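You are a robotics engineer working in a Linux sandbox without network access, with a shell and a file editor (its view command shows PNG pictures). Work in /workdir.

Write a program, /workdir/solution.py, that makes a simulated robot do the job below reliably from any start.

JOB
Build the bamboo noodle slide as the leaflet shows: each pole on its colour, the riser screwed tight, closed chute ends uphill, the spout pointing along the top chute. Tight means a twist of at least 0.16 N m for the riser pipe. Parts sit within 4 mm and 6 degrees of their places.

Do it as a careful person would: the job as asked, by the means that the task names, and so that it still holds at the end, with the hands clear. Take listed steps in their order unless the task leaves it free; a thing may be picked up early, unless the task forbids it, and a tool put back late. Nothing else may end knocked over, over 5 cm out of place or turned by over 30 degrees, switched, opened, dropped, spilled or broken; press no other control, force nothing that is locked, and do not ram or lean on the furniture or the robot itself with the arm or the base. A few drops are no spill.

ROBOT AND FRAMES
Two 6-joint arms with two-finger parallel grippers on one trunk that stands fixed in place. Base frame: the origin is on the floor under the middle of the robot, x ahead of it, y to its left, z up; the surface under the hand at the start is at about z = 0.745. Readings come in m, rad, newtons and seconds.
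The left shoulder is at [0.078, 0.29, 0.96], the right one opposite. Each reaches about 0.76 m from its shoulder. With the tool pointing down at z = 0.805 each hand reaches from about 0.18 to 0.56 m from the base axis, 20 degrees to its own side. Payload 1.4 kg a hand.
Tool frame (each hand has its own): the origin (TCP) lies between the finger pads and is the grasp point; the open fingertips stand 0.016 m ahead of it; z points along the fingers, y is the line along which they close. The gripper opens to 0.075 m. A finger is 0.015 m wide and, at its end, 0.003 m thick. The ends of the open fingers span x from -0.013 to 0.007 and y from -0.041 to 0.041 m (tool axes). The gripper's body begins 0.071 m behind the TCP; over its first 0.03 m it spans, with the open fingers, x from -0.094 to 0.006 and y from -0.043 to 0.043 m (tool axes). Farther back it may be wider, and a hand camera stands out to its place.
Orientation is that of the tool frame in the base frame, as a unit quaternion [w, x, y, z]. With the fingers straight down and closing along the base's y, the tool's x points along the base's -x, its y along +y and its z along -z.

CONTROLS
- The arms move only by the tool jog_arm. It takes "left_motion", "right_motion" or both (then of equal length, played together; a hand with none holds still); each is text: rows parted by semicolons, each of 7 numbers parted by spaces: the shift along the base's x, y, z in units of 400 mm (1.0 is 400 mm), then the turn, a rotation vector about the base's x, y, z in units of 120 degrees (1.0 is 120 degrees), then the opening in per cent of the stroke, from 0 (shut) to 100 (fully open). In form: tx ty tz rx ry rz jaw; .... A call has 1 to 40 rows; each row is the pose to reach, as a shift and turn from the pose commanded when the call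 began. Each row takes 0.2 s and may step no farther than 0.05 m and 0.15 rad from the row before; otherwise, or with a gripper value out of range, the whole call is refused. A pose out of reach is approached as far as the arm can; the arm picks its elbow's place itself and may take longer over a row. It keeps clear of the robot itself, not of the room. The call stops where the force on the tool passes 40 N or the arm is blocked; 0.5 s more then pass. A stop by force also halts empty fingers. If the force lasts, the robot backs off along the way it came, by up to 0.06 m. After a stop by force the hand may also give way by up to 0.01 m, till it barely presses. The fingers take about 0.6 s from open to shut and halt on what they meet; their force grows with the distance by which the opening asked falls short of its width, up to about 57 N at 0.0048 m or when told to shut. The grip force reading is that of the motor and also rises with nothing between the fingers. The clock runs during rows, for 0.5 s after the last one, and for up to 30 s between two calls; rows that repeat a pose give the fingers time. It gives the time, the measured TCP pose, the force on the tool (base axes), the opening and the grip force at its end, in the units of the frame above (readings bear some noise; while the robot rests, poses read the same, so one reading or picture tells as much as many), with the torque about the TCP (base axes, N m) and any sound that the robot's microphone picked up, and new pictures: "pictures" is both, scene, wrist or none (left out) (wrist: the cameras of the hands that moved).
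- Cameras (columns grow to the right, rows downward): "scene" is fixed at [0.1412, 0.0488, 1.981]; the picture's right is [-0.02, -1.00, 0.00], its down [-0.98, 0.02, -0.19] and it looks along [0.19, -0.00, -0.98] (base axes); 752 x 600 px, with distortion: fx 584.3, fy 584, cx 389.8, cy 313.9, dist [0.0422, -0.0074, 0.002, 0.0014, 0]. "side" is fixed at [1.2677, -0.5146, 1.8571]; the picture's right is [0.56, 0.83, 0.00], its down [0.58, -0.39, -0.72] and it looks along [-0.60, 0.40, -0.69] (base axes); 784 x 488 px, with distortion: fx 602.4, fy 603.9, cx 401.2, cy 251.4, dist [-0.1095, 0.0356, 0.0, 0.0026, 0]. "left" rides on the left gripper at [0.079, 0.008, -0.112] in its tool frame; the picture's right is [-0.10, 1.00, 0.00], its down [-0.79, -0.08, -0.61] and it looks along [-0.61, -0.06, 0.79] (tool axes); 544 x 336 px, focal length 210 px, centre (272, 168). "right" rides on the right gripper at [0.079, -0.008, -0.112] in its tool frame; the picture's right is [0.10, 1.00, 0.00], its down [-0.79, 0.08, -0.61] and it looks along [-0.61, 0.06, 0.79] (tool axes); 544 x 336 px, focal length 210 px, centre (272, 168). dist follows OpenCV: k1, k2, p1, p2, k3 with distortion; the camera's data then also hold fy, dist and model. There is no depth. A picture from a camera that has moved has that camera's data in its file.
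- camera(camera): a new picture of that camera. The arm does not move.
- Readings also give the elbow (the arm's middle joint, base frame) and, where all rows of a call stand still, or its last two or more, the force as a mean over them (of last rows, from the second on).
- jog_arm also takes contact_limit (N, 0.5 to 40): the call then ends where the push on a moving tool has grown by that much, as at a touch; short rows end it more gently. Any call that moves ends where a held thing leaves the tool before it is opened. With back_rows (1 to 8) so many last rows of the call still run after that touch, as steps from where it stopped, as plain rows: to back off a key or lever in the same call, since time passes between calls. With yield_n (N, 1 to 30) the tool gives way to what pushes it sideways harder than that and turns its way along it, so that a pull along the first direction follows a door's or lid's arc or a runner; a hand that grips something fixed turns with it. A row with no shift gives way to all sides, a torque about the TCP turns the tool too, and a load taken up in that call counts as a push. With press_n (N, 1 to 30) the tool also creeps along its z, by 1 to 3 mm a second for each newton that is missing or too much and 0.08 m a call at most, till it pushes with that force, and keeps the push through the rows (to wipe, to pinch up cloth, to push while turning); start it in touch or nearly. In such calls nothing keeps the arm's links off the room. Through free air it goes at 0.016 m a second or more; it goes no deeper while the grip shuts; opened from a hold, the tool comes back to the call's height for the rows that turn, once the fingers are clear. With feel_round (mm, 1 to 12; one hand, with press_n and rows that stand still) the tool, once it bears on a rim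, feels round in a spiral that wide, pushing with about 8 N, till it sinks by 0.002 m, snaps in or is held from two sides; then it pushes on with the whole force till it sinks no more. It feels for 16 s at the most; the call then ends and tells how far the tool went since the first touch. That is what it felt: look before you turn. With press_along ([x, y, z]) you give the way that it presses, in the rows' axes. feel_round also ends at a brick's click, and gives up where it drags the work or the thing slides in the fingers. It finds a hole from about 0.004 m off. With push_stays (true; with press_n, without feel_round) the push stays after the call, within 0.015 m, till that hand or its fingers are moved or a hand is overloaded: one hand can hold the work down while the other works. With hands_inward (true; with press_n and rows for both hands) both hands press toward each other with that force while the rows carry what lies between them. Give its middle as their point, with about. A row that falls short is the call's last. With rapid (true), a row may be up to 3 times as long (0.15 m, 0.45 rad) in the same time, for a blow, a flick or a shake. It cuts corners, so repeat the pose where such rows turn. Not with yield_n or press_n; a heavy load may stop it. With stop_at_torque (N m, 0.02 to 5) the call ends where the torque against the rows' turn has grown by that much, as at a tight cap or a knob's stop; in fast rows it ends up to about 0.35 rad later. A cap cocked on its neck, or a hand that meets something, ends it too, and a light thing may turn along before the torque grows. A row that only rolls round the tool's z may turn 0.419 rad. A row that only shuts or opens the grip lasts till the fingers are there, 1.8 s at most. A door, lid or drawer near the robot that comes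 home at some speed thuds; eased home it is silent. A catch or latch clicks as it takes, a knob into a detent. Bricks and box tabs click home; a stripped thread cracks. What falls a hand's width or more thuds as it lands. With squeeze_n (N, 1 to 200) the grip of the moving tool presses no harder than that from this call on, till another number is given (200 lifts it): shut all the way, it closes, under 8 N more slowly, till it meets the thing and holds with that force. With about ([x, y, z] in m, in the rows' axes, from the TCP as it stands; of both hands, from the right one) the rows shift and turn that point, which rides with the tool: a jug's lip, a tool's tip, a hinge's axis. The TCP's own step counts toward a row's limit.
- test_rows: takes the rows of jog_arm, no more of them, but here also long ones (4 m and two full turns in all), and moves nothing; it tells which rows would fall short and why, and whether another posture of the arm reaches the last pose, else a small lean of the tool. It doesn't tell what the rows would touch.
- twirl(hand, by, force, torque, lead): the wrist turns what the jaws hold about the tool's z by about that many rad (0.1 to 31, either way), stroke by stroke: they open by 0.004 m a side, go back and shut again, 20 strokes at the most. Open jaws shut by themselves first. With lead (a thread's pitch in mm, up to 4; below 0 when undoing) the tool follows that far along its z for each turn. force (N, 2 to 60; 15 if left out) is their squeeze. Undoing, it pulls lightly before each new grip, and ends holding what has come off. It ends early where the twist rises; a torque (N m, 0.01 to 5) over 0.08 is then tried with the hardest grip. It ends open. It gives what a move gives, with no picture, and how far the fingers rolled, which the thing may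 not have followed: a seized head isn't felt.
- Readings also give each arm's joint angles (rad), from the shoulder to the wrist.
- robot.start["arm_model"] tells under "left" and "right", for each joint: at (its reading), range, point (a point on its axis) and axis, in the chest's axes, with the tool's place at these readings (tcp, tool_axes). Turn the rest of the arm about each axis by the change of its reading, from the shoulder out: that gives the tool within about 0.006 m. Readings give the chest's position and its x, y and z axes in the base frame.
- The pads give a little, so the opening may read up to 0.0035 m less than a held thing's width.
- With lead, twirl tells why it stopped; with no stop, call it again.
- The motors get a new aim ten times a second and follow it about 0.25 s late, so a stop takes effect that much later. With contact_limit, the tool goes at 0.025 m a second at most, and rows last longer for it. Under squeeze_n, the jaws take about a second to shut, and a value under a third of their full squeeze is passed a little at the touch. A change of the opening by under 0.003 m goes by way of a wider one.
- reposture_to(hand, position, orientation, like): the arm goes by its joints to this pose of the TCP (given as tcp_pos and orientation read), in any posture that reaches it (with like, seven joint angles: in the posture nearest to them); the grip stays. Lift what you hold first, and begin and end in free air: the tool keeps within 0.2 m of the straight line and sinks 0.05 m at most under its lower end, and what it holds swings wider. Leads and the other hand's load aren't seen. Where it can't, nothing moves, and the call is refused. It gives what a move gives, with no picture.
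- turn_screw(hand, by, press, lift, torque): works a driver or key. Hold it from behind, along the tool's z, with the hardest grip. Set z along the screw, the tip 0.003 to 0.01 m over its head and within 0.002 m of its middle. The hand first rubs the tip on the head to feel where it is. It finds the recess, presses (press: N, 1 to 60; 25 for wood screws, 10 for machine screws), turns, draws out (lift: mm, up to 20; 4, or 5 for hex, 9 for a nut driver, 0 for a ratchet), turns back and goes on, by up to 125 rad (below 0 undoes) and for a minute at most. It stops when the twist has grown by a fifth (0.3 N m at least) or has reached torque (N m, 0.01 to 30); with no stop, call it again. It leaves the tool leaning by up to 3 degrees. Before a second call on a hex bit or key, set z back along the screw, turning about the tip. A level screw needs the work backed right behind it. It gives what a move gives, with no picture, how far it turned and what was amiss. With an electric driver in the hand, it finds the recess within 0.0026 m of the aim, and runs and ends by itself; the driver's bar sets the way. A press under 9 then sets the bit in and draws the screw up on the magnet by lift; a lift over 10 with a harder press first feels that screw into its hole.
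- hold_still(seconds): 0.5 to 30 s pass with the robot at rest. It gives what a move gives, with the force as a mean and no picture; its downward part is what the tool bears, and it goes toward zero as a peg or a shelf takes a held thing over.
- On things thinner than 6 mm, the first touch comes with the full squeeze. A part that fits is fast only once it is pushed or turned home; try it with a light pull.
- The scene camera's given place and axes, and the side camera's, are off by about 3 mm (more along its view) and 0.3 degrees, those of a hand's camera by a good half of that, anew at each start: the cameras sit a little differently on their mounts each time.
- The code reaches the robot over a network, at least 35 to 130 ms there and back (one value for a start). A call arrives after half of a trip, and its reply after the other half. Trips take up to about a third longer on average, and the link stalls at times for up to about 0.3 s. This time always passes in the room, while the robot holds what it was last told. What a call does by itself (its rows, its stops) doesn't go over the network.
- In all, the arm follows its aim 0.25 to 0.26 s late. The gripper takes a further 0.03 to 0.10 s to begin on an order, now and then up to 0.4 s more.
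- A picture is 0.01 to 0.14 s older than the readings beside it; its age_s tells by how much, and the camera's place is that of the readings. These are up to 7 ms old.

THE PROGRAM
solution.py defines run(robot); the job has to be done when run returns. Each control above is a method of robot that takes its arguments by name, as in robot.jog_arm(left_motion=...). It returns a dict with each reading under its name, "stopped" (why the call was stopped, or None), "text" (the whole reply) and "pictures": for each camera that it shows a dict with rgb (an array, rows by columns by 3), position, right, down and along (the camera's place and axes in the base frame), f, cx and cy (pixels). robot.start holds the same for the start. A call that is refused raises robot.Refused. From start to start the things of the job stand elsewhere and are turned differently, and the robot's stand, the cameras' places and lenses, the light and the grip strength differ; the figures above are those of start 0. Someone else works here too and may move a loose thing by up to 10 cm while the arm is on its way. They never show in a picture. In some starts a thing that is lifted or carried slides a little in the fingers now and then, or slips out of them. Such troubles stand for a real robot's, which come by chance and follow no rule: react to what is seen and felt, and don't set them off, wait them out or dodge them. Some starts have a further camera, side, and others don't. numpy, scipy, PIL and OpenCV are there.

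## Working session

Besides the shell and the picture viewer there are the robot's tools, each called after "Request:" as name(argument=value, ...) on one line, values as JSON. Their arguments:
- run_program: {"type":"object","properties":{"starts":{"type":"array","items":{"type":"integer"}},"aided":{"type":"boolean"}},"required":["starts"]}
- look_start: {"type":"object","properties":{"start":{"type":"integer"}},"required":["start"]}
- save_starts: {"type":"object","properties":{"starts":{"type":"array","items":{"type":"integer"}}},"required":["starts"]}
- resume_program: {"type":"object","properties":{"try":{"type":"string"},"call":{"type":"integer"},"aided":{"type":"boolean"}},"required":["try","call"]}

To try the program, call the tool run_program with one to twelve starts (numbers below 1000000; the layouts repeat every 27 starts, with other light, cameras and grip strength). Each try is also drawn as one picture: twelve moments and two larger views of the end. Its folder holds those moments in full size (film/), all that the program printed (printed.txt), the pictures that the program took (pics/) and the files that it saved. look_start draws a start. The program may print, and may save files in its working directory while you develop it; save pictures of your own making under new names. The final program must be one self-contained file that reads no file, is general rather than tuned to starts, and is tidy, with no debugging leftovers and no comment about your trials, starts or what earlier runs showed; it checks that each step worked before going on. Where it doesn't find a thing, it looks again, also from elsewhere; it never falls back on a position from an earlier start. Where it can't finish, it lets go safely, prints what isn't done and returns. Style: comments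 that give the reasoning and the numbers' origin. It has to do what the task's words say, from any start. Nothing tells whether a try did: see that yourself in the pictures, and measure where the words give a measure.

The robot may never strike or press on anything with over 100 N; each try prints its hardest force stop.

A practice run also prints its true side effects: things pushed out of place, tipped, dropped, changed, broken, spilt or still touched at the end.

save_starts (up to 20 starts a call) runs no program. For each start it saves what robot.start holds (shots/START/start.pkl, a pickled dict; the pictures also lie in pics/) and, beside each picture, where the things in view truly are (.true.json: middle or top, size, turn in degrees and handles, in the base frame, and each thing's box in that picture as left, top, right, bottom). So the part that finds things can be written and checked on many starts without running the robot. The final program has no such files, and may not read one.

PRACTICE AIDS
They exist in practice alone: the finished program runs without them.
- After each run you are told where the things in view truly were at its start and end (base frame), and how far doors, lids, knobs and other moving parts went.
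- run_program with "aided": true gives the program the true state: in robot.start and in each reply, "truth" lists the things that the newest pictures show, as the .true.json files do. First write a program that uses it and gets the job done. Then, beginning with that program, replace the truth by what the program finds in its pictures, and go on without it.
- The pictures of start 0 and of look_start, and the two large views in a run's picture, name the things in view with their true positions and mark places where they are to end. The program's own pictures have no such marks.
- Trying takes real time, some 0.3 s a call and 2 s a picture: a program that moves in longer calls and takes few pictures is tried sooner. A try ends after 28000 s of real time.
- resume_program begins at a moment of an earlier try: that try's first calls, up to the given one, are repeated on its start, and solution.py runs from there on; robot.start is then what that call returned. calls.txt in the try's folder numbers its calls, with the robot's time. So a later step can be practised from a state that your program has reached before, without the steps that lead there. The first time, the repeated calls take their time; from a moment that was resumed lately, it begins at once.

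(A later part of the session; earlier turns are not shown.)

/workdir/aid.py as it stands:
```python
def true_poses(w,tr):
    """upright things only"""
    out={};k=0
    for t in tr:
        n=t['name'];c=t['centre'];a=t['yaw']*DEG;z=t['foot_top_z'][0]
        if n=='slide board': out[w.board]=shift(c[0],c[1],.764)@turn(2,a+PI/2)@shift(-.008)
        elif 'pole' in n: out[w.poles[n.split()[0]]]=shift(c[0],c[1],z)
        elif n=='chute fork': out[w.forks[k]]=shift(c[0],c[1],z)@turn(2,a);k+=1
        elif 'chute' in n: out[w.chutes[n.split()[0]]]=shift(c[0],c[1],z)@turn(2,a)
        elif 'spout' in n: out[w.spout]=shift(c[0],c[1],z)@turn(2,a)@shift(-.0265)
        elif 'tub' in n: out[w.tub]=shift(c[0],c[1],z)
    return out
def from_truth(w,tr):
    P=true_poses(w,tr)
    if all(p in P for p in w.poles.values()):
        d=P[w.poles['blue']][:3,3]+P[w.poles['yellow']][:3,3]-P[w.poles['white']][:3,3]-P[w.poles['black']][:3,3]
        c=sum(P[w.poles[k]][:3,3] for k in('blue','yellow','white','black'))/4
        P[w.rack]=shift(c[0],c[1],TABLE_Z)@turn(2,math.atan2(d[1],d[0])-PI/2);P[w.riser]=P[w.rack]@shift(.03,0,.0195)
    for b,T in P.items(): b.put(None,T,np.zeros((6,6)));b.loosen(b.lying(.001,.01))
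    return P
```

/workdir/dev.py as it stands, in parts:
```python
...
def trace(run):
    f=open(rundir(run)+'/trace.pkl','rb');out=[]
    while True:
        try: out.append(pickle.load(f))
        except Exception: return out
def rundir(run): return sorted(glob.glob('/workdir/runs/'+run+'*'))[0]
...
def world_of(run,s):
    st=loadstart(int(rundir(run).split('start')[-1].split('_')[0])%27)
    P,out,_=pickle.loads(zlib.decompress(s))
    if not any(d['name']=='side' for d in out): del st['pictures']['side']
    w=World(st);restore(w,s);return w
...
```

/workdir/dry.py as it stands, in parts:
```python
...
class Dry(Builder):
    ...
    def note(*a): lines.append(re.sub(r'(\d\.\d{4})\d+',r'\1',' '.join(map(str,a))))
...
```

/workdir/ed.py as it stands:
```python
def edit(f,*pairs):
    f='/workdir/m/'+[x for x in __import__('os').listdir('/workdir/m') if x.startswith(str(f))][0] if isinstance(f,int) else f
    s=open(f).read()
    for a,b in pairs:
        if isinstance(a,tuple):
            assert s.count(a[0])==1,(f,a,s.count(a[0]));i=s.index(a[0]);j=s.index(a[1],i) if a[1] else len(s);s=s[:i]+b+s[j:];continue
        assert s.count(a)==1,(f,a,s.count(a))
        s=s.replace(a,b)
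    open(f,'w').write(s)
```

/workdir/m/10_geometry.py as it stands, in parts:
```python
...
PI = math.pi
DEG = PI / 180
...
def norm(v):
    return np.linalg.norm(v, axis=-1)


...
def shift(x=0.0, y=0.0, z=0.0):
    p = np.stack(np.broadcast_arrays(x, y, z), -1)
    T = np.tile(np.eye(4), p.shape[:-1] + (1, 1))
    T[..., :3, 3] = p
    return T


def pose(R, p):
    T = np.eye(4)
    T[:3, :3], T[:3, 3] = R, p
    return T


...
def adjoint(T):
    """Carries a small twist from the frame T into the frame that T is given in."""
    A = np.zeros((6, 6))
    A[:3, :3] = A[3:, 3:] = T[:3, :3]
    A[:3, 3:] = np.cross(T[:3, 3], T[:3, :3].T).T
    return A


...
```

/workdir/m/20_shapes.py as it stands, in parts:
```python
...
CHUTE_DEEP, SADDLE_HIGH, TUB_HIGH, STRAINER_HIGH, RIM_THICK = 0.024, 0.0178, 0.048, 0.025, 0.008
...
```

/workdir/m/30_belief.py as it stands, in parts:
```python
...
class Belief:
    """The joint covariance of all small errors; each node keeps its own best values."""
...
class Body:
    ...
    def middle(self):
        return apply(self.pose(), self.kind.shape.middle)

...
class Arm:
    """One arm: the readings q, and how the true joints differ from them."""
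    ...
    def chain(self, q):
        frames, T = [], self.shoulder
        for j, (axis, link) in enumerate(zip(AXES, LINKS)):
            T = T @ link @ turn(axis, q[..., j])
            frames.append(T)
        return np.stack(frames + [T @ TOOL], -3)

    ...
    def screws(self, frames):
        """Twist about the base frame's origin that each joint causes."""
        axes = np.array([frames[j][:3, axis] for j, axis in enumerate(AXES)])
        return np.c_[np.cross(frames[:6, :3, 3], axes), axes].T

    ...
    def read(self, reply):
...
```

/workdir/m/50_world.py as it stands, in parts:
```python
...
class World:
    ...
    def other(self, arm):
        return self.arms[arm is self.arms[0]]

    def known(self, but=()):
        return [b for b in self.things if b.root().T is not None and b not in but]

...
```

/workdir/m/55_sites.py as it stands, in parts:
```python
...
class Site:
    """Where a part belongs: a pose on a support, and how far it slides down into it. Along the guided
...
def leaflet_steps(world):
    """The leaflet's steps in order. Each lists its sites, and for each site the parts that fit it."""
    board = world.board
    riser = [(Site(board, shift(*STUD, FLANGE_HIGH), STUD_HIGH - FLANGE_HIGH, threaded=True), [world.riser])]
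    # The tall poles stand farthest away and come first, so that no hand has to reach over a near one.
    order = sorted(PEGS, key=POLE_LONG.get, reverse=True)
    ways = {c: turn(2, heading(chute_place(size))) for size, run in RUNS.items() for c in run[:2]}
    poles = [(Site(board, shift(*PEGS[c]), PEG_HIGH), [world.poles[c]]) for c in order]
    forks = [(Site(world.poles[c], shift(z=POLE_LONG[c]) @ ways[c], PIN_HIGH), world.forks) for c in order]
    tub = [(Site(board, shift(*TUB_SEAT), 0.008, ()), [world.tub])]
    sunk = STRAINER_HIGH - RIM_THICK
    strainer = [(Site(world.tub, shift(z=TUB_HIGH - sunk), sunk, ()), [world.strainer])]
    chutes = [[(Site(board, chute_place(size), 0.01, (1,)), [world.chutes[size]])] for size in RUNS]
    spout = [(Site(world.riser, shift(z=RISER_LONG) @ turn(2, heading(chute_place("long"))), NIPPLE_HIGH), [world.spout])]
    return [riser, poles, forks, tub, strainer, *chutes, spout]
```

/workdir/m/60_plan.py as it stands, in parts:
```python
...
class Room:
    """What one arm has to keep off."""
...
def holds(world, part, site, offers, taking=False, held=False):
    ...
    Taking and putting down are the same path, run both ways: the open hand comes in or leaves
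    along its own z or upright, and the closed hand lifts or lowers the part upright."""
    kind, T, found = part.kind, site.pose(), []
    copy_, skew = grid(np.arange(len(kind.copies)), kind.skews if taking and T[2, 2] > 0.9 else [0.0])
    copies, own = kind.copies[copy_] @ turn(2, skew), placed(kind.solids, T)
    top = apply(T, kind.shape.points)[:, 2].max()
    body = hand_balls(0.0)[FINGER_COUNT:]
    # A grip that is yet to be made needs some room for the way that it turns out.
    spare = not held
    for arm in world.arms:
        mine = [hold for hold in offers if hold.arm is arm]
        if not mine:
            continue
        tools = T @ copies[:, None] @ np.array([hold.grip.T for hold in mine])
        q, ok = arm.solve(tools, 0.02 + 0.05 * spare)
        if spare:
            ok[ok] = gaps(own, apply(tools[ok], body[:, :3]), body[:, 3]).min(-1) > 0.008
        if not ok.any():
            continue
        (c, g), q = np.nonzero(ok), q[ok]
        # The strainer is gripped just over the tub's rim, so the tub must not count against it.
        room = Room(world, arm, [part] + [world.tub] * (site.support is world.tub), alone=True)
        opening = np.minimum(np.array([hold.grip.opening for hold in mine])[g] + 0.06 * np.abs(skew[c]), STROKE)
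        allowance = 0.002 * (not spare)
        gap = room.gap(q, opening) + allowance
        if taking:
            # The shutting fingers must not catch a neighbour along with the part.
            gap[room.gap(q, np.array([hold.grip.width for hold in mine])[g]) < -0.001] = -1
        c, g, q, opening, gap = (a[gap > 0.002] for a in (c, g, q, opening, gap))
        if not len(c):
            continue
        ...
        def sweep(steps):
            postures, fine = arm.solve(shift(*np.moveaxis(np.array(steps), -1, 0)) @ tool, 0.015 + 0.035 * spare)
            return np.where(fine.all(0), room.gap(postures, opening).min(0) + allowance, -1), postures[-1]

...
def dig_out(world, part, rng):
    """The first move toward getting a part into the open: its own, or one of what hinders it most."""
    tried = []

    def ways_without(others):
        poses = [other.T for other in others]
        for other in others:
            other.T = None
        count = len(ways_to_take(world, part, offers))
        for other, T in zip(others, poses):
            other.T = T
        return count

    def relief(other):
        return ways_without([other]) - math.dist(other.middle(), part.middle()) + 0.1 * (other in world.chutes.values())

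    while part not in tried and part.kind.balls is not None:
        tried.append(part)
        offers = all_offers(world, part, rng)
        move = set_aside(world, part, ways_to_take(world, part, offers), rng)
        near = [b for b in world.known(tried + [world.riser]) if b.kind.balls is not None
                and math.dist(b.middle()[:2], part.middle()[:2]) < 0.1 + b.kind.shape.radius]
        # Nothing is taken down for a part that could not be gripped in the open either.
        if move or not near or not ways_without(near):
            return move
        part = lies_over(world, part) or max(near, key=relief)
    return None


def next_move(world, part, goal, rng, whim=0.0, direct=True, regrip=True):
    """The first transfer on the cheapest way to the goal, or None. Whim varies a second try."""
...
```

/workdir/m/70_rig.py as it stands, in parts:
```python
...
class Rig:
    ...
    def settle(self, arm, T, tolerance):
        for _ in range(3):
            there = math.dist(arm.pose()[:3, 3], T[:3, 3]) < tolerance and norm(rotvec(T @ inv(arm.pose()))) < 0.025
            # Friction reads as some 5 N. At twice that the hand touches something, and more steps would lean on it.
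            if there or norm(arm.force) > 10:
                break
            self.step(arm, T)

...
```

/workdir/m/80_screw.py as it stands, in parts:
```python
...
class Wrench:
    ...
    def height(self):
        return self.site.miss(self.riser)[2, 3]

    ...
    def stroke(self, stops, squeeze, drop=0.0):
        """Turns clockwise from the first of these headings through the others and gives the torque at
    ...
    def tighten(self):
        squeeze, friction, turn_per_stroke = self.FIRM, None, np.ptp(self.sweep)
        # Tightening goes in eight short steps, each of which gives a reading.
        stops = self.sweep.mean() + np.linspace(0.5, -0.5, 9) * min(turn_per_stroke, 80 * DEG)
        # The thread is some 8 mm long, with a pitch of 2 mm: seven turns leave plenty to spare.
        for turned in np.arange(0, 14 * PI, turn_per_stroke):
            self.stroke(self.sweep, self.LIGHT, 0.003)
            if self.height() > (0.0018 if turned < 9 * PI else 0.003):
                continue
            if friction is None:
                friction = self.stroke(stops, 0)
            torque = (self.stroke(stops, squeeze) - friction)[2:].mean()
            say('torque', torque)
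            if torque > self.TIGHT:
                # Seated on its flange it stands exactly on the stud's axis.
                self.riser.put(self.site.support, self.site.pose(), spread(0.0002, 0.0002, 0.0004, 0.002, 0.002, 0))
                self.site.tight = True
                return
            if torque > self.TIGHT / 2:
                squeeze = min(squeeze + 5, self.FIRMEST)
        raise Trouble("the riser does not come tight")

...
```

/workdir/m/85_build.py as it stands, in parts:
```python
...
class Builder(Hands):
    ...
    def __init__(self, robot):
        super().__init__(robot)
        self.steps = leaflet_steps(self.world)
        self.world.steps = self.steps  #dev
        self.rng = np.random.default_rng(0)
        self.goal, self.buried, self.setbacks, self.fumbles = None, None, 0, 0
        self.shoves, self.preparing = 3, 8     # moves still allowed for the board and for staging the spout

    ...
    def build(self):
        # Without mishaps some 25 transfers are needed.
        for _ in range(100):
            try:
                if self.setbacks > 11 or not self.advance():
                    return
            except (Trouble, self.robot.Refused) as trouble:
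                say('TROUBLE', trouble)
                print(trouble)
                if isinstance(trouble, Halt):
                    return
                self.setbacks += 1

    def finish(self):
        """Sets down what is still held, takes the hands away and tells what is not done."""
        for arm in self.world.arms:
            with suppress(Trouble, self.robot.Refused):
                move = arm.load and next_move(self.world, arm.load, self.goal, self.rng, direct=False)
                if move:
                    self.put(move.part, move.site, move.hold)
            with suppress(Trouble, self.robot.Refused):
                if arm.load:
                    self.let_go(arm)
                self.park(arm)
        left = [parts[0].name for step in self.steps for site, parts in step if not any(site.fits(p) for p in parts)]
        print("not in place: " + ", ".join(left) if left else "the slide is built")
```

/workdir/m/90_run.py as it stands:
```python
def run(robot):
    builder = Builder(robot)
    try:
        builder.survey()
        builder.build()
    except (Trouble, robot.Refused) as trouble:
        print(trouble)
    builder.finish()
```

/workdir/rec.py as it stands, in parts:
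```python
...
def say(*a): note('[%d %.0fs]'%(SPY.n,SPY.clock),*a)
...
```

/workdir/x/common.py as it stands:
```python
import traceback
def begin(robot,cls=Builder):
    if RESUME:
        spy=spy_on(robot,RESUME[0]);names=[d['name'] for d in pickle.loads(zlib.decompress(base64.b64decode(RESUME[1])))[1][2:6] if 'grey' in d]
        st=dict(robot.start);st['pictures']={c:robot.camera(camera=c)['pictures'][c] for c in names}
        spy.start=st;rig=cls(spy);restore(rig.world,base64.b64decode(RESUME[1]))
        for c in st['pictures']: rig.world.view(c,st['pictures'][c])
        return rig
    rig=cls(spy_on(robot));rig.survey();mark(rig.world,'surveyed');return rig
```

```bash
cd /workdir && cat > t.py <<'E'
exec(open('dev.py').read())
import os
def calls(run):
    f=open(rundir(run)+'/trace.pkl','rb')
    while True:
        try: e=pickle.load(f)
        except Exception: return
        if e[0]=='call': yield e
b=Belief();A={n:Arm(b,n) for n in('left','right')};R=[]
for d in sorted(glob.glob('runs/022*')+glob.glob('runs/019*')):
    log=open(d+'/log.txt').read();at={int(x) for x in re.findall(r'\[(\d+) \d+s\] at \[',log)};T=[]
    for e in calls(os.path.basename(d)):
        if e[2]=='jog_arm' and any(e[1]+k in at for k in(0,1,2)):
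            a=A['left' if 'left_motion' in e[3] else 'right'];a.read(e[4]);F=a.chain(a.q);J=adjoint(shift(*-F[6][:3,3]))@a.screws(F)
            T.append(np.r_[np.r_[a.force,a.moment]@J,norm(a.force),a.q[2],e[1]])
    T=np.array(T);print(d[5:],len(T),np.abs(T[:,:7]).max(0).round(2),np.percentile(np.abs(T[:,:7]),90,axis=0).round(2));R.append(T)
R=np.vstack(R);print(R[R[:,6]>9].round(2))
E
OMP_NUM_THREADS=1 python3 t.py
```

```text
019_start10 50 [1.09 1.07 1.67 1.02 0.77 0.2  8.86] [0.47 0.74 1.14 0.76 0.21 0.1  3.72]
019_start14 81 [ 1.01  1.07  2.41  2.03  0.32  0.3  10.03] [0.49 0.76 1.59 1.08 0.19 0.1  4.84]
019_start16 51 [1.12 0.89 2.   1.44 0.53 0.3  7.09] [0.4  0.59 1.04 0.68 0.15 0.08 3.03]
019_start18 15 [0.74 1.04 0.84 0.54 0.28 0.06 3.  ] [0.47 0.42 0.74 0.48 0.14 0.05 2.6 ]
019_start2 53 [1.02 1.12 1.72 1.3  0.29 0.21 6.11] [0.42 0.49 0.92 0.56 0.17 0.09 3.04]
019_start24 51 [0.65 1.04 2.07 1.71 0.29 0.31 7.08] [0.45 0.54 0.89 0.72 0.21 0.11 3.17]
019_start3 75 [ 3.19  4.82  3.11  2.78  1.08  0.39 21.18] [ 2.14  3.55  1.88  0.94  0.48  0.15 15.37]
019_start6 55 [0.91 1.21 2.51 1.8  0.19 0.16 8.12] [0.49 0.59 1.02 0.67 0.15 0.08 3.71]
022_start31 37 [ 0.78  1.21  2.76  2.24  0.31  0.15 10.5 ] [0.35 0.75 1.53 1.14 0.14 0.1  5.06]
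022_start35 52 [1.48 1.1  2.52 2.07 0.41 0.25 9.23] [0.45 0.69 1.13 0.8  0.18 0.15 4.09]
022_start38 57 [ 2.07  0.94  2.28  2.09  0.85  0.52 12.31] [0.41 0.65 1.07 0.76 0.16 0.11 3.26]
022_start39 55 [0.97 1.13 1.91 1.44 0.45 0.22 7.97] [0.6  0.73 1.55 1.05 0.22 0.16 5.58]
022_start42 54 [ 0.91  1.9   3.1   2.6   0.23  0.38 11.31] [0.49 0.66 1.19 0.9  0.16 0.17 4.11]
022_start44 53 [1.16 0.95 2.56 1.8  0.41 0.4  9.4 ] [0.38 0.63 1.19 0.71 0.22 0.13 3.82]
[[  -0.3    -0.84   -2.41   -2.03    0.12   -0.06   10.03    1.03  546.  ]
 [  -0.07    0.64    2.39    1.62    0.18   -0.16    9.52    1.34 1426.  ]
 [  -0.96    1.96    3.11    2.78    0.4    -0.39   13.12    0.68  396.  ]
 [  -0.47    1.56    2.79    2.22    0.2    -0.24    9.86    0.96  613.  ]
 [   1.85   -3.55   -2.25    0.13   -0.42   -0.19   14.78    2.2   901.  ]
 [   1.53   -4.49   -1.57    0.89   -0.28   -0.19   19.75    2.2   902.  ]
 [   2.06   -3.28   -1.      0.44   -0.24   -0.09   14.92    2.19  913.  ]
 [   2.96   -4.82   -2.05    0.37   -0.53   -0.12   20.95    2.19  914.  ]
 [   1.64   -2.68   -0.85    0.14   -0.01   -0.06   11.19    2.2   924.  ]
 [   2.17   -3.58   -0.62    0.53    0.04    0.01   16.63    2.2   925.  ]
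 [   2.72   -4.07   -0.56    0.62   -0.04   -0.04   19.43    2.2   926.  ]
 [   2.1    -3.2    -1.95   -0.02   -0.68   -0.11   13.74    2.2   937.  ]
 [   2.74   -4.44   -0.82    0.73   -0.28    0.     21.18    2.2   938.  ]
 [   1.87   -2.64   -1.39   -0.14   -0.31   -0.02   10.74    2.2   948.  ]
 [   2.67   -3.65   -1.66   -0.02   -0.5    -0.07   15.66    2.2   949.  ]
 [   3.19   -3.56   -1.86   -0.21   -1.08   -0.09   16.44    2.21  950.  ]
 [   2.67   -2.81   -1.11   -0.11   -0.53   -0.02   13.27    2.21  961.  ]
 [   2.94   -3.94   -1.81    0.03   -0.53   -0.17   17.06    2.21  962.  ]
 [  -0.38   -1.13   -2.76   -2.24    0.04    0.     10.5     1.07  624.  ]
 [   0.14    0.91    2.52    2.07   -0.08    0.25    9.23    1.16  524.  ]
 [  -2.07    0.74    2.28    2.09    0.85    0.52   12.31    0.8   633.  ]
 [  -0.3     0.65    2.31    2.18    0.1    -0.37    9.53    1.01   60.  ]
 [  -0.09   -0.88   -2.21   -2.15   -0.04    0.15   10.24    0.78  517.  ]
 [   0.65    1.9     3.1     2.6    -0.09    0.38   11.31    0.83  566.  ]
 [  -1.16    0.9     2.56    1.8     0.31    0.4     9.4     1.3   873.  ]]
```

```bash
cd /workdir && cat > e.py <<'E'
exec(open('ed.py').read())
edit(70,('''            # Friction reads as some 5 N. At twice that the hand touches something, and more steps would lean on it.
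            if there or norm(arm.force) > 10:''','''            # Friction reads as up to 12 N. Beyond that the hand touches something, and more steps would lean on it.
            if there or norm(arm.force) > 13:'''))
edit(55,('''    sunk = STRAINER_HIGH - RIM_THICK
    strainer = [(Site(world.tub, shift(z=TUB_HIGH - sunk), sunk, ()), [world.strainer])]
''','''    # The strainer hangs by its rim. Its cone only comes near the tub's wall on the last 8 mm.
    strainer = [(Site(world.tub, shift(z=TUB_HIGH - STRAINER_HIGH + RIM_THICK), 0.008, ()), [world.strainer])]
'''))
edit(60,('''    spare = not held
''','''    spare = not held
    # The strainer is gripped just over the tub's rim, so the tub that it is in must not count against it.
    harmless = [part] + [world.tub] * (world.tub.T is not None and math.dist(world.tub.middle(), T[:3, 3]) < 0.02)
'''),('''        # The strainer is gripped just over the tub's rim, so the tub must not count against it.
        room = Room(world, arm, [part] + [world.tub] * (site.support is world.tub), alone=True)
''','''        room = Room(world, arm, harmless, alone=True)
'''),('world.known(tried + [world.riser])','world.known(tried + [world.riser, part.parent])'))
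edit(80,(('        squeeze, friction, turn_per_stroke =','            if friction is None'),'''        squeeze, friction, turn_per_stroke, heights = self.FIRM, None, np.ptp(self.sweep), []
        # Tightening goes in eight short steps, each of which gives a reading.
        stops = self.sweep.mean() + np.linspace(0.5, -0.5, 9) * min(turn_per_stroke, 80 * DEG)
        # The thread is some 8 mm long, with a pitch of 2 mm: seven turns leave plenty to spare.
        for _ in np.arange(0, 14 * PI, turn_per_stroke):
            self.stroke(self.sweep, self.LIGHT, 0.003)
            heights.append(self.height())
            # Heights can look 3 mm off, so a riser that has stopped sinking is tried as well.
            stalled = len(heights) > 3 and heights[-4] - heights[-1] < 0.0005
            if heights[-1] > (0.005 if stalled else 0.0018):
                continue
'''))
edit(85,('''            except (Trouble, self.robot.Refused) as trouble:
                say('TROUBLE', trouble)
''','''            except self.mishaps as trouble:
                say('TROUBLE', trouble)
                note(traceback.format_exc() * (not isinstance(trouble, Trouble)))  #dev
'''),
('''        self.goal, self.buried, self.setbacks''','''        # A fit or a plan that degenerates raises a ValueError; that is a setback like any other.
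        self.mishaps = Trouble, robot.Refused, ValueError
        self.goal, self.buried, self.setbacks'''),
('''            with suppress(Trouble, self.robot.Refused):
                move =''','''            with suppress(*self.mishaps):
                move ='''),
('''            with suppress(Trouble, self.robot.Refused):
                if arm.load''','''            with suppress(*self.mishaps):
                if arm.load'''))
edit(90,('except (Trouble, robot.Refused) as','except builder.mishaps as'))
E
python3 e.py; cat > t.py <<'E'
exec(open('dev.py').read())
run='022_start31';e=[e for e in trace(run) if e[0]=='mark' and e[1]==737][0];w=world_of(run,e[3]);p=w.strainer;rng=np.random.default_rng(0)
print(w.tub.middle(),p.pose()[:3,3]);m=next_move(w,p,p.site,rng);print(m.cost,m.hold.arm.name,m.site is p.site);print(dig_out(w,p,rng).part.name)
E
OMP_NUM_THREADS=1 python3 t.py; grep -h "FINAL.*chute\|FINAL spout" runs/022*/log.txt | cut -c1-100; grep -c . runs/022*/log.txt; grep -h "^\[.*real" runs/022*/log.txt
```

```text
[0.2662 0.1057 0.7887] [0.2688 0.1053 0.7945]
0.07149293014328775 left True
strainer
[941 1703s] FINAL medium chute [-1.1 -0.3  1.1] [0.4 0.7 0.1]
[941 1703s] FINAL short chute [-0.2 -0.5  0.2] [-0.1 -0.   0.3]
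[941 1703s] FINAL long chute [0.3 2.3 0. ] [0.4 0.3 0.3]
[941 1703s] FINAL spout [-0.5 -0.3 -0. ] [-0.5  0.2  0.4]
[975 1711s] FINAL medium chute [-1.3 -0.6  0.6] [-0.2  0.4 -0.2]
[975 1711s] FINAL short chute [ 0.2 -0.7  0.6] [-0.6  0.1  0. ]
[975 1711s] FINAL long chute [1.  1.2 0.8] [-0.2  0.2  0.5]
[975 1711s] FINAL spout [0.3 0.3 0.4] [-0.7  0.6  0.5]
[995 1720s] FINAL medium chute [-3.  -1.7  0.8] [0.1 0.4 0.1]
[995 1720s] FINAL short chute [-1.2  0.5  0.2] [ 0.1  0.1 -0.2]
[995 1720s] FINAL long chute [1.6 2.6 0.5] [0.7 0.2 0.2]
[995 1720s] FINAL spout [-0.4 -0.   0.3] [-0.3  1.1  1.1]
[949 1642s] FINAL medium chute [-0.7 -0.   0.6] [ 0.4  0.3 -0.2]
[949 1642s] FINAL short chute [ 1.6 -0.1  0.4] [-0.3 -0.1 -0.1]
[949 1642s] FINAL long chute [-0.   1.8  0.6] [ 0.1  0.4 -0.1]
[949 1642s] FINAL spout [-0.4  0.6  0.5] [0.5 0.8 1.1]
[961 1758s] FINAL medium chute [ 0.1 -0.6  0.5] [0.3 0.5 0.1]
[961 1758s] FINAL short chute [1.1 0.4 0.4] [-0.2  0.2 -0.3]
[961 1758s] FINAL long chute [0.8 1.2 0.6] [-0.1  0.1 -0.3]
[961 1758s] FINAL spout [-0.3  1.   0.1] [0.1 1.1 0.1]
runs/022_start31/log.txt:336
runs/022_start35/log.txt:436
runs/022_start38/log.txt:450
runs/022_start39/log.txt:466
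runs/022_start42/log.txt:450
runs/022_start44/log.txt:449
[741 1351s] real 1281 s, robot calls 1078 s, 303 pics
[941 1703s] real 1550 s, robot calls 1301 s, 377 pics
[975 1711s] real 1609 s, robot calls 1362 s, 397 pics
[995 1720s] real 1624 s, robot calls 1354 s, 402 pics
[949 1642s] real 1510 s, robot calls 1279 s, 387 pics
[961 1758s] real 1561 s, robot calls 1331 s, 378 pics
```

```bash
cd /workdir && for r in 35 38 39 42 44; do echo $r; grep -h "RESULT.*chute site\|audit.*chute" runs/022_start$r/log.txt | cut -c1-120; done; grep -n "PLAN medium" -A22 runs/022_start39/log.txt | cut -c1-150 | head -50
```

```text
35
[743 1338s] RESULT medium chute site [-1.6031 -0.8435  0.5604] [-0.1203  0.4013  0.0824] [378.1838 452.    ] True
[801 1435s] RESULT short chute site [-0.1169 -0.7525  0.7923] [-0.3387  0.0546  0.1797] [391.5623 448.    ] True
[863 1540s] RESULT long chute site [0.9521 2.1916 0.2307] [0.2084 0.1084 0.0776] [390.4783 493.    ] True
[916 1636s] audit short chute [-0.2535 -0.805  -0.0204]
[925 1662s] audit medium chute [-1.1    -0.4614  1.1113]
[934 1687s] audit long chute [-0.0767  2.34    0.193 ]
38
[769 1366s] RESULT medium chute site [-1.5413 -1.026   0.206 ] [-0.9267  0.5708 -0.1792] [330.6662 453.    ] True
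[807 1429s] RESULT short chute site [2.4084 0.1893 0.6524] [-0.8411 -0.0797 -0.3075] [301.6388 409.    ] True
[842 1481s] RESULT short chute site [-0.327  -0.3461  0.6546] [-0.0235 -0.2105 -0.0736] [275.8474 369.    ] True
[900 1571s] RESULT long chute site [0.4491 1.3466 0.7733] [0.0912 0.1761 0.6512] [262.5543 349.    ] True
[951 1659s] audit short chute [-0.1296 -0.8941  0.4248]
[960 1678s] audit medium chute [-1.6886 -0.6934  0.6292]
[970 1704s] audit long chute [0.7339 0.983  0.9182]
39
[747 1319s] RESULT medium chute site [-4.1201  0.0627  0.3023] [-0.0025  0.3974  0.073 ] [464.7625 539.    ] True
[788 1377s] RESULT medium chute site [-2.3931 -1.6326  0.8178] [0.1919 0.5349 0.0536] [334.1919 419.    ] True
[826 1439s] RESULT short chute site [-1.2129  0.3879  0.534 ] [-0.2541  0.0022 -0.3277] [329.1218 398.    ] True
[887 1534s] RESULT long chute site [2.8046 3.9792 0.2405] [2.0037 0.6425 0.5722] [298.3396 358.    ] True
[926 1591s] RESULT long chute site [0.3685 2.555  0.4014] [-0.0207  0.0983  0.0159] [346.1012 379.    ] True
[975 1676s] audit short chute [-1.4371  0.394   0.4176]
[982 1692s] audit medium chute [-3.0281 -1.5614  1.0794]
[990 1713s] audit long chute [1.6905 2.6615 0.6606]
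42
[740 1281s] RESULT medium chute site [-1.5482 -0.2807  0.397 ] [ 0.2555  0.2482 -0.1093] [418.6879 600.    ] True
[779 1347s] RESULT short chute site [ 1.3806 -0.1013  0.8737] [-0.4495 -0.0497 -0.2252] [329.49 435.  ] True
[835 1438s] RESULT long chute site [5.5751 1.1555 0.1768] [-0.3735 -0.0142 -0.3047] [365.722 477.   ] True
[875 1496s] RESULT long chute site [-0.3052  2.2805  0.9387] [ 0.4842  0.3024 -0.0429] [281.8589 392.    ] True
[925 1581s] audit short chute [1.5643 0.0293 0.503 ]
[933 1602s] audit medium chute [-0.7097  0.0398  0.6446]
[941 1624s] audit long chute [0.1196 2.2347 0.2796]
44
[736 1346s] RESULT medium chute site [-0.3141 -1.3123  0.6334] [-0.9068  0.3208  0.0486] [357.5584 450.    ] True
[795 1450s] RESULT short chute site [0.616  0.2545 0.7835] [-0.5462  0.0179 -0.3596] [366.4104 449.    ] True
[861 1566s] RESULT long chute site [-0.3415  1.9394  0.3261] [ 0.802   0.2065 -0.2884] [163.8881 223.    ] True
[933 1690s] audit short chute [1.0863 0.0525 0.2568]
[943 1716s] audit medium chute [-0.0104 -0.6823  0.6031]
[955 1749s] audit long chute [0.9947 1.1235 0.6795]
308:[714 1271s] PLAN medium chute left direct 0.18 [ 0.002 -0.     0.024] [-0.  0. -1.] 0.052
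309-[716 1276s] pregrasp medium chute [182.8345 196.    ] [ 0.0006  0.0003  0.      0.0007 -0.0008 -0.0006]
310-[720 1281s] at [ 0.0007  0.0002  0.0002 -0.0007  0.0048  0.011 ] [4.5 1.6 0.5]
311-[721 1282s] shut 0.0508 0.052 [-1.05 -0.84  0.85]
312-[723 1284s] load medium chute [-0.0013 -0.     -0.0009  0.0083 -0.0109 -0.0133] [103.3536 105.    ] 0.0508
313-[723 1284s] then direct 0.07
314-[727 1294s] load medium chute [-0.0003 -0.0001 -0.0008  0.0091 -0.0091 -0.0117] [199.1426 222.    ] 0.0508
315-[728 1296s] watch 14 [0.0006] 0.0009
316-[731 1304s] load medium chute [ 0.0006 -0.0001 -0.0009  0.0085 -0.0111 -0.0111] [297.1084 382.    ] 0.0508
317-[735 1307s]  step [-0.8576 -0.4532 14.6756]
318-[736 1308s]  step [-1.7837  0.7097 12.6701]
319-[737 1309s]  step [-1.5305  0.8458 11.7925]
320-[738 1310s]  step [-1.4513  0.6392 11.812 ]
321-[738 1310s] hover [0.0367 0.1865] [0.473  0.4078 0.2908]
322-[739 1312s]  first [-2.282  -0.6982  1.0006] [ 1.1 -1.5  1.5]
323-[742 1313s] load medium chute [ 0.0009 -0.0001 -0.0009  0.0152 -0.0131 -0.011 ] [290.8546 389.    ] 0.0508
324-[742 1313s]  down [-2.5303 -0.2761  0.5383] [0.2 0.2 4. ]
325-[747 1319s] RESULT medium chute site [-4.1201  0.0627  0.3023] [-0.0025  0.3974  0.073 ] [464.7625 539.    ] True
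326-[752 1334s] inspect []
327-[752 1334s] MARK cycle
328-[752 1334s] chutes 79.7494 [6.4019, 5.2147]
329:[752 1334s] PLAN medium chute left direct 0.10 [ 0.0032 -0.      0.0233] [-0.2588  0.     -0.9659] 0.052
330-[755 1342s] pregrasp medium chute [162.5218 183.    ] [-0.0001 -0.0001  0.0001  0.0001 -0.0008 -0.0002]
331-[761 1349s] at [ 0.0014 -0.0008  0.0017  0.0024 -0.     -0.0011] [ 0.5  0.2 -1.1]
332-[762 1350s] shut 0.0505 0.052 [ 0.66 -1.14  0.16]
333-[764 1353s] load medium chute [-0.0009 -0.     -0.0012 -0.0132  0.0008  0.0021] [139.5388 160.    ] 0.0505
334-[764 1353s] then direct 0.03
335-[768 1354s] load medium chute [-0.0005 -0.0001 -0.0013 -0.012   0.0011  0.0018] [262.8411 294.    ] 0.0505
336-[769 1356s] watch 14 [0.0006] 0.0008
337-[772 1363s] load medium chute [ 0.0005 -0.     -0.0017 -0.0062 -0.0011  0.0008] [289.2434 365.    ] 0.0505
338-[776 1366s]  step [-1.1853  0.6413 12.6701]
339-[777 1367s]  step [-2.0647  0.0469 12.5967]
340-[778 1368s]  step [-1.5308  0.0944 12.149 ]
341-[779 1369s]  step [-0.7784 -0.0648 10.2835]
342-[779 1369s] hover [-0.1889 -0.1949] [0.5191 0.4639 0.3277]
343-[780 1371s]  first [-2.1265 -1.8444  1.4485] [0.3 0.2 1.2]
344-[783 1372s] load medium chute [ 0.0006 -0.     -0.0018 -0.0044 -0.0034 -0.    ] [272.8004 360.    ] 0.0505
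345-[783 1372s]  down [-2.9989 -1.6972  0.7163] [0.2 0.2 4.3]
346-[788 1377s] RESULT medium chute site [-2.3931 -1.6326  0.8178] [0.1919 0.5349 0.0536] [334.1919 419.    ] True
347-[793 1391s] inspect []
348-[793 1391s] MARK cycle
349-[793 1391s] chutes 81.0378 [6.4019, 5.2147]
350-[793 1391s] PLAN short chute left direct 0.74 [-0.0101 -0.      0.0211] [-0.7071  0.     -0.7071] 0.052
351-[795 1396s] pregrasp short chute [122.0967 141.    ] [-0.0004  0.0001  0.0001  0.0007  0.0003  0.0002]
```

```bash
cd /workdir && ls && wc -l m/*.py && cat final.py build.py ed.py
```

```text
aid.py
build.py
bundle.py
cal.pkl
calls.py
chk.py
crop.py
dev.py
dims.py
dry.py
e.py
e1.py
e2.py
e3.py
e4.py
e5.py
e6.py
ed.py
fake.py
feas.py
final.py
hpar.pkl
k0.py
lf.py
lf2.py
lit.py
m
m_bak1
m_bak2
m_bak3
m_bak4
m_bak5
mc.py
mkw.py
mont.py
near.py
ov.py
pics
pre.py
qpar.pkl
rec.py
runs
shots
show.sh
shp0.py
sm.py
solution.py
src
start0
stats.py
stiff.py
t.py
t2.py
t21.py
t_flip.py
t_fork.py
t_stiff.py
util.py
v
why.py
worlds.pkl
x
zoom.py
   155 m/10_geometry.py
   329 m/20_shapes.py
   268 m/30_belief.py
   213 m/40_sight.py
   137 m/50_world.py
    78 m/55_sites.py
   381 m/60_plan.py
   324 m/65_find.py
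   141 m/70_rig.py
   189 m/72_lookout.py
   189 m/75_hands.py
   112 m/80_screw.py
   178 m/85_build.py
     8 m/90_run.py
  2702 total
"""writes the final solution.py: the modules without the development lines"""
import glob,re
src='\n\n'.join(open(f).read().rstrip('\n')+'\n' for f in sorted(glob.glob('/workdir/m/[1-9]*.py')))
src='\n'.join(l for l in src.split('\n') if not re.match(r'\s*(say|mark)\(',l) and not l.endswith('#dev'))
compile(src,'s','exec');open('/workdir/solution.py','w').write(src);print(len(src.split('\n')),'lines')
"""python3 build.py [tail.py [try call]]"""
import sys,glob,pickle,base64
src='\n\n'.join(open(f).read().rstrip('\n')+'\n' for f in sorted(glob.glob('/workdir/m/[1-9]*.py')))
if len(sys.argv)>1:
    src+='\n'+open('/workdir/rec.py').read()
    res=None
    if len(sys.argv)>2:
        f=open(sorted(glob.glob('/workdir/runs/'+sys.argv[2]+'*'))[0]+'/trace.pkl','rb')
        while True:
            e=pickle.load(f)
            if e[0]=='look' and str(e[1])==sys.argv[3]: e=('mark',e[1],'look',e[4]);break
            if e[0]=='mark' and (str(e[1])==sys.argv[3] or e[2]==sys.argv[3]): break
        res=(e[1],base64.b64encode(e[3]).decode());print('resume at call',e[1],e[2])
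    src+='\nRESUME=%r\n'%(res,)+open('/workdir/x/common.py').read()+open(sys.argv[1]).read()
open('/workdir/solution.py','w').write(src)
compile(src,'s','exec')
def edit(f,*pairs):
    f='/workdir/m/'+[x for x in __import__('os').listdir('/workdir/m') if x.startswith(str(f))][0] if isinstance(f,int) else f
    s=open(f).read()
    for a,b in pairs:
        if isinstance(a,tuple):
            assert s.count(a[0])==1,(f,a,s.count(a[0]));i=s.index(a[0]);j=s.index(a[1],i) if a[1] else len(s);s=s[:i]+b+s[j:];continue
        assert s.count(a)==1,(f,a,s.count(a))
        s=s.replace(a,b)
    open(f,'w').write(s)
```

```bash
cd /workdir && cat m/85_build.py m/90_run.py
```

```text
# ---------------------------------------------------------------------------------------- building

class Builder(Hands):
    """Works through the leaflet, and after each step looks what is left to do."""

    def __init__(self, robot):
        super().__init__(robot)
        self.steps = leaflet_steps(self.world)
        self.world.steps = self.steps  #dev
        self.rng = np.random.default_rng(0)
        # A fit or a plan that degenerates raises a ValueError; that is a setback like any other.
        self.mishaps = Trouble, robot.Refused, ValueError
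        self.goal, self.buried, self.setbacks, self.fumbles = None, None, 0, 0
        self.shoves, self.preparing = 3, 8     # moves still allowed for the board and for staging the spout

    def open_sites(self):
        """What is left of the first step that is not done."""
        for step in self.steps:
            for site, parts in step:
                for part in parts:
                    if site.passed and part.site is site and not site.fits(part):
                        self.examine(part)
                site.passed = any(site.fits(part) for part in parts)
            todo = [(site, parts) for site, parts in step if not site.passed]
            if todo:
                return todo
        return []

    def audit(self):
        """A last close look at the parts that only lie in their places and may have been nudged since."""
        world = self.world
        for part in (world.strainer, *world.chutes.values(), world.spout):
            if part.site:
                part.loosen(spread(0.0015, 0.0015, 0.0005, 0.01, 0.01, 0.01))
                # It is at its ends that a chute shows whether it has slid.
                for end in (0, -1) if part in world.chutes.values() else ():
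                    self.peer(apply(part.pose(), part.kind.balls[end, :3]), through=[part])
                self.examine(part)
                say('audit', part.name, part.site and part.site.miss(part)[:3, 3] * 1e3)
        self.overview()

    def choose(self, todo):
        """The next transfer, and the site that it serves."""
        world, whim = self.world, 0.4 * min(self.setbacks, 4)
        for site, parts in todo:
            free = [p for p in parts if p.site is site] or [p for p in parts if p.site is None]
            if all(p.T is None for p in free):
                self.hunt(free[0])
            if free[0] in world.chutes.values():
                self.check_chutes()
            free = [p for p in free if p.T is not None]
            for regrip in (False, True):
                moves = [m for p in free for m in [next_move(world, p, site, self.rng, whim, regrip=regrip)] if m]
                best = min(moves, key=lambda move: move.cost, default=None)
                if best and (best.cost < REGRIP or regrip):
                    return best, site
        # It may lie otherwise than believed. If a second look does not help, it is hemmed in.
        if free and self.setbacks % 2:
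            self.buried = free[self.rng.integers(len(free))]
        else:
            for part in [p for p in free if p.site is None][:2]:
                self.relocate(part, [])
        raise Trouble("no hand can bring the %s to its place" % parts[0].name)

    def unbury(self):
        """A move that helps to get at the part that is hemmed in, and where that move ends; or None."""
        move = self.buried and self.buried.T is not None and dig_out(self.world, self.buried, self.rng)
        if not move or move.part is self.buried:
            self.buried = None
        return (move, move.site) if move else None

    def prepare(self):
        """A move of the spout to where it can be taken from at the end, and that place; or None.

        The finished slide stands between the arms, so a part has to change sides before it is built."""
        world, (site, (spout,)) = self.world, self.steps[-1][0]
        if spout.T is None or self.preparing == 0:
            return None
        self.preparing -= 1
        offers, upright = all_offers(world, spout, self.rng), spout.kind.rests[:1]
        busy = [s._replace(pad=0.02) for b in world.known([spout]) for s in placed(b.kind.solids, b.pose())]
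        spots = list(islice(stations(world, spout, upright, self.rng, busy), 300))
        with as_built(self.steps[:-1]):
            final = holds(world, spout, site, offers)
            # By then there will be more room in which to change the grip once more.
            later = [up for spot in islice(stations(world, spout, upright, self.rng), 300) for up in holds(world, spout, spot, final)]
            for up in sorted(later, key=lambda up: up.cost)[:1]:
                final += [offer._replace(cost=offer.cost + REGRIP + up.cost) for offer in offers if offer.arm is up.arm]
            ups = [(up.cost, spot) for spot in spots for up in holds(world, spout, spot, final)[:1]]
            for here in holds(world, spout, Site(None, spout.pose()), final)[:1]:
                ups = [(cost, spot) for cost, spot in ups if cost + REGRIP < here.cost]
                self.preparing *= bool(ups)
        ups.sort(key=lambda up: up[0])
        ways = [(2 * cost + move.cost, move, spot) for k, (cost, spot) in enumerate(ups[:40])
                for move in [next_move(world, spout, spot, self.rng, regrip=k < 2)] if move]
        return min(ways, key=lambda way: way[0])[1:] if ways else None

    def make_room(self):
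        """Slides the board away from the robot if the strainer or the red pole's fork would meet the
        shelf. That takes 3 cm at most. Tells whether it did."""
        world, board = self.world, self.world.board
        x = apply(board.pose(), [(*TUB_SEAT, 0), (*PEGS["red"], 0)])[:, 0]
        room = min(x - [0.068, 0.036]) - SHELF[1][0]
        if room > 0.005 or self.shoves == 0:
            return False
        self.shoves -= 1
        for hold in holds(world, board, Site(None, board.pose()), all_offers(world, board, self.rng, 0.4 * self.setbacks))[:1]:
            say('PLAN board', room, hold.arm.name, hold.cost, hold.grip.T[:3, 3], hold.grip.T[:3, 2])
            self.park(world.other(hold.arm))
            self.shove(board, hold, np.array([0.016 - room, 0, 0]))
        return True

    def advance(self):
        """Does one transfer. Tells whether there was anything left to do."""
        world = self.world
        part = next((arm.load for arm in world.arms if arm.load), None)
        if part is None:
            self.inspect()
            mark(world, 'cycle')
            todo = self.open_sites()
            if not todo:
                self.audit()
                return bool(self.open_sites())
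            if self.make_room():
                return True
            if world.riser.site is todo[0][0]:
                Wrench(self, world.riser.site).screw()
                self.setbacks = 0
                return True
            move, self.goal = self.unbury() or self.prepare() or self.choose(todo)
            part, hold = move.part, move.hold.before
            say('PLAN', part.name, hold.arm.name, 'direct' if move.site is self.goal else move.site.local[:3, 3], '%.2f' % move.cost, hold.grip.T[:3, 3], hold.grip.T[:3, 2], hold.grip.width)
            self.park(world.other(hold.arm))
            if hold.slide.any():
                self.shove(part, hold, hold.slide)
                return True
            self.take(part, hold)
            self.fumbles = 0
        else:
            self.check_board(self.look(*self.fixed))
        # The way on is planned afresh for the grip as it has turned out.
        move = next_move(world, part, self.goal, self.rng, direct=self.fumbles < 2)
        if move is None:
            raise Trouble("there is no place for the %s" % part.name)
        say('then', 'direct' if move.site is self.goal else move.site.local[:3, 3], '%.2f' % move.cost)
        self.fumbles += 1
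        self.put(part, move.site, move.hold)
        if move.site.support:
            self.setbacks = 0
        return True

    def build(self):
        # Without mishaps some 25 transfers are needed.
        for _ in range(100):
            try:
                if self.setbacks > 11 or not self.advance():
                    return
            except self.mishaps as trouble:
                say('TROUBLE', trouble)
                note(traceback.format_exc() * (not isinstance(trouble, Trouble)))  #dev
                print(trouble)
                if isinstance(trouble, Halt):
                    return
                self.setbacks += 1

    def finish(self):
        """Sets down what is still held, takes the hands away and tells what is not done."""
        for arm in self.world.arms:
            with suppress(*self.mishaps):
                move = arm.load and next_move(self.world, arm.load, self.goal, self.rng, direct=False)
                if move:
                    self.put(move.part, move.site, move.hold)
            with suppress(*self.mishaps):
                if arm.load:
                    self.let_go(arm)
                self.park(arm)
        left = [parts[0].name for step in self.steps for site, parts in step if not any(site.fits(p) for p in parts)]
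        print("not in place: " + ", ".join(left) if left else "the slide is built")
def run(robot):
    builder = Builder(robot)
    try:
        builder.survey()
        builder.build()
    except builder.mishaps as trouble:
        print(trouble)
    builder.finish()
```

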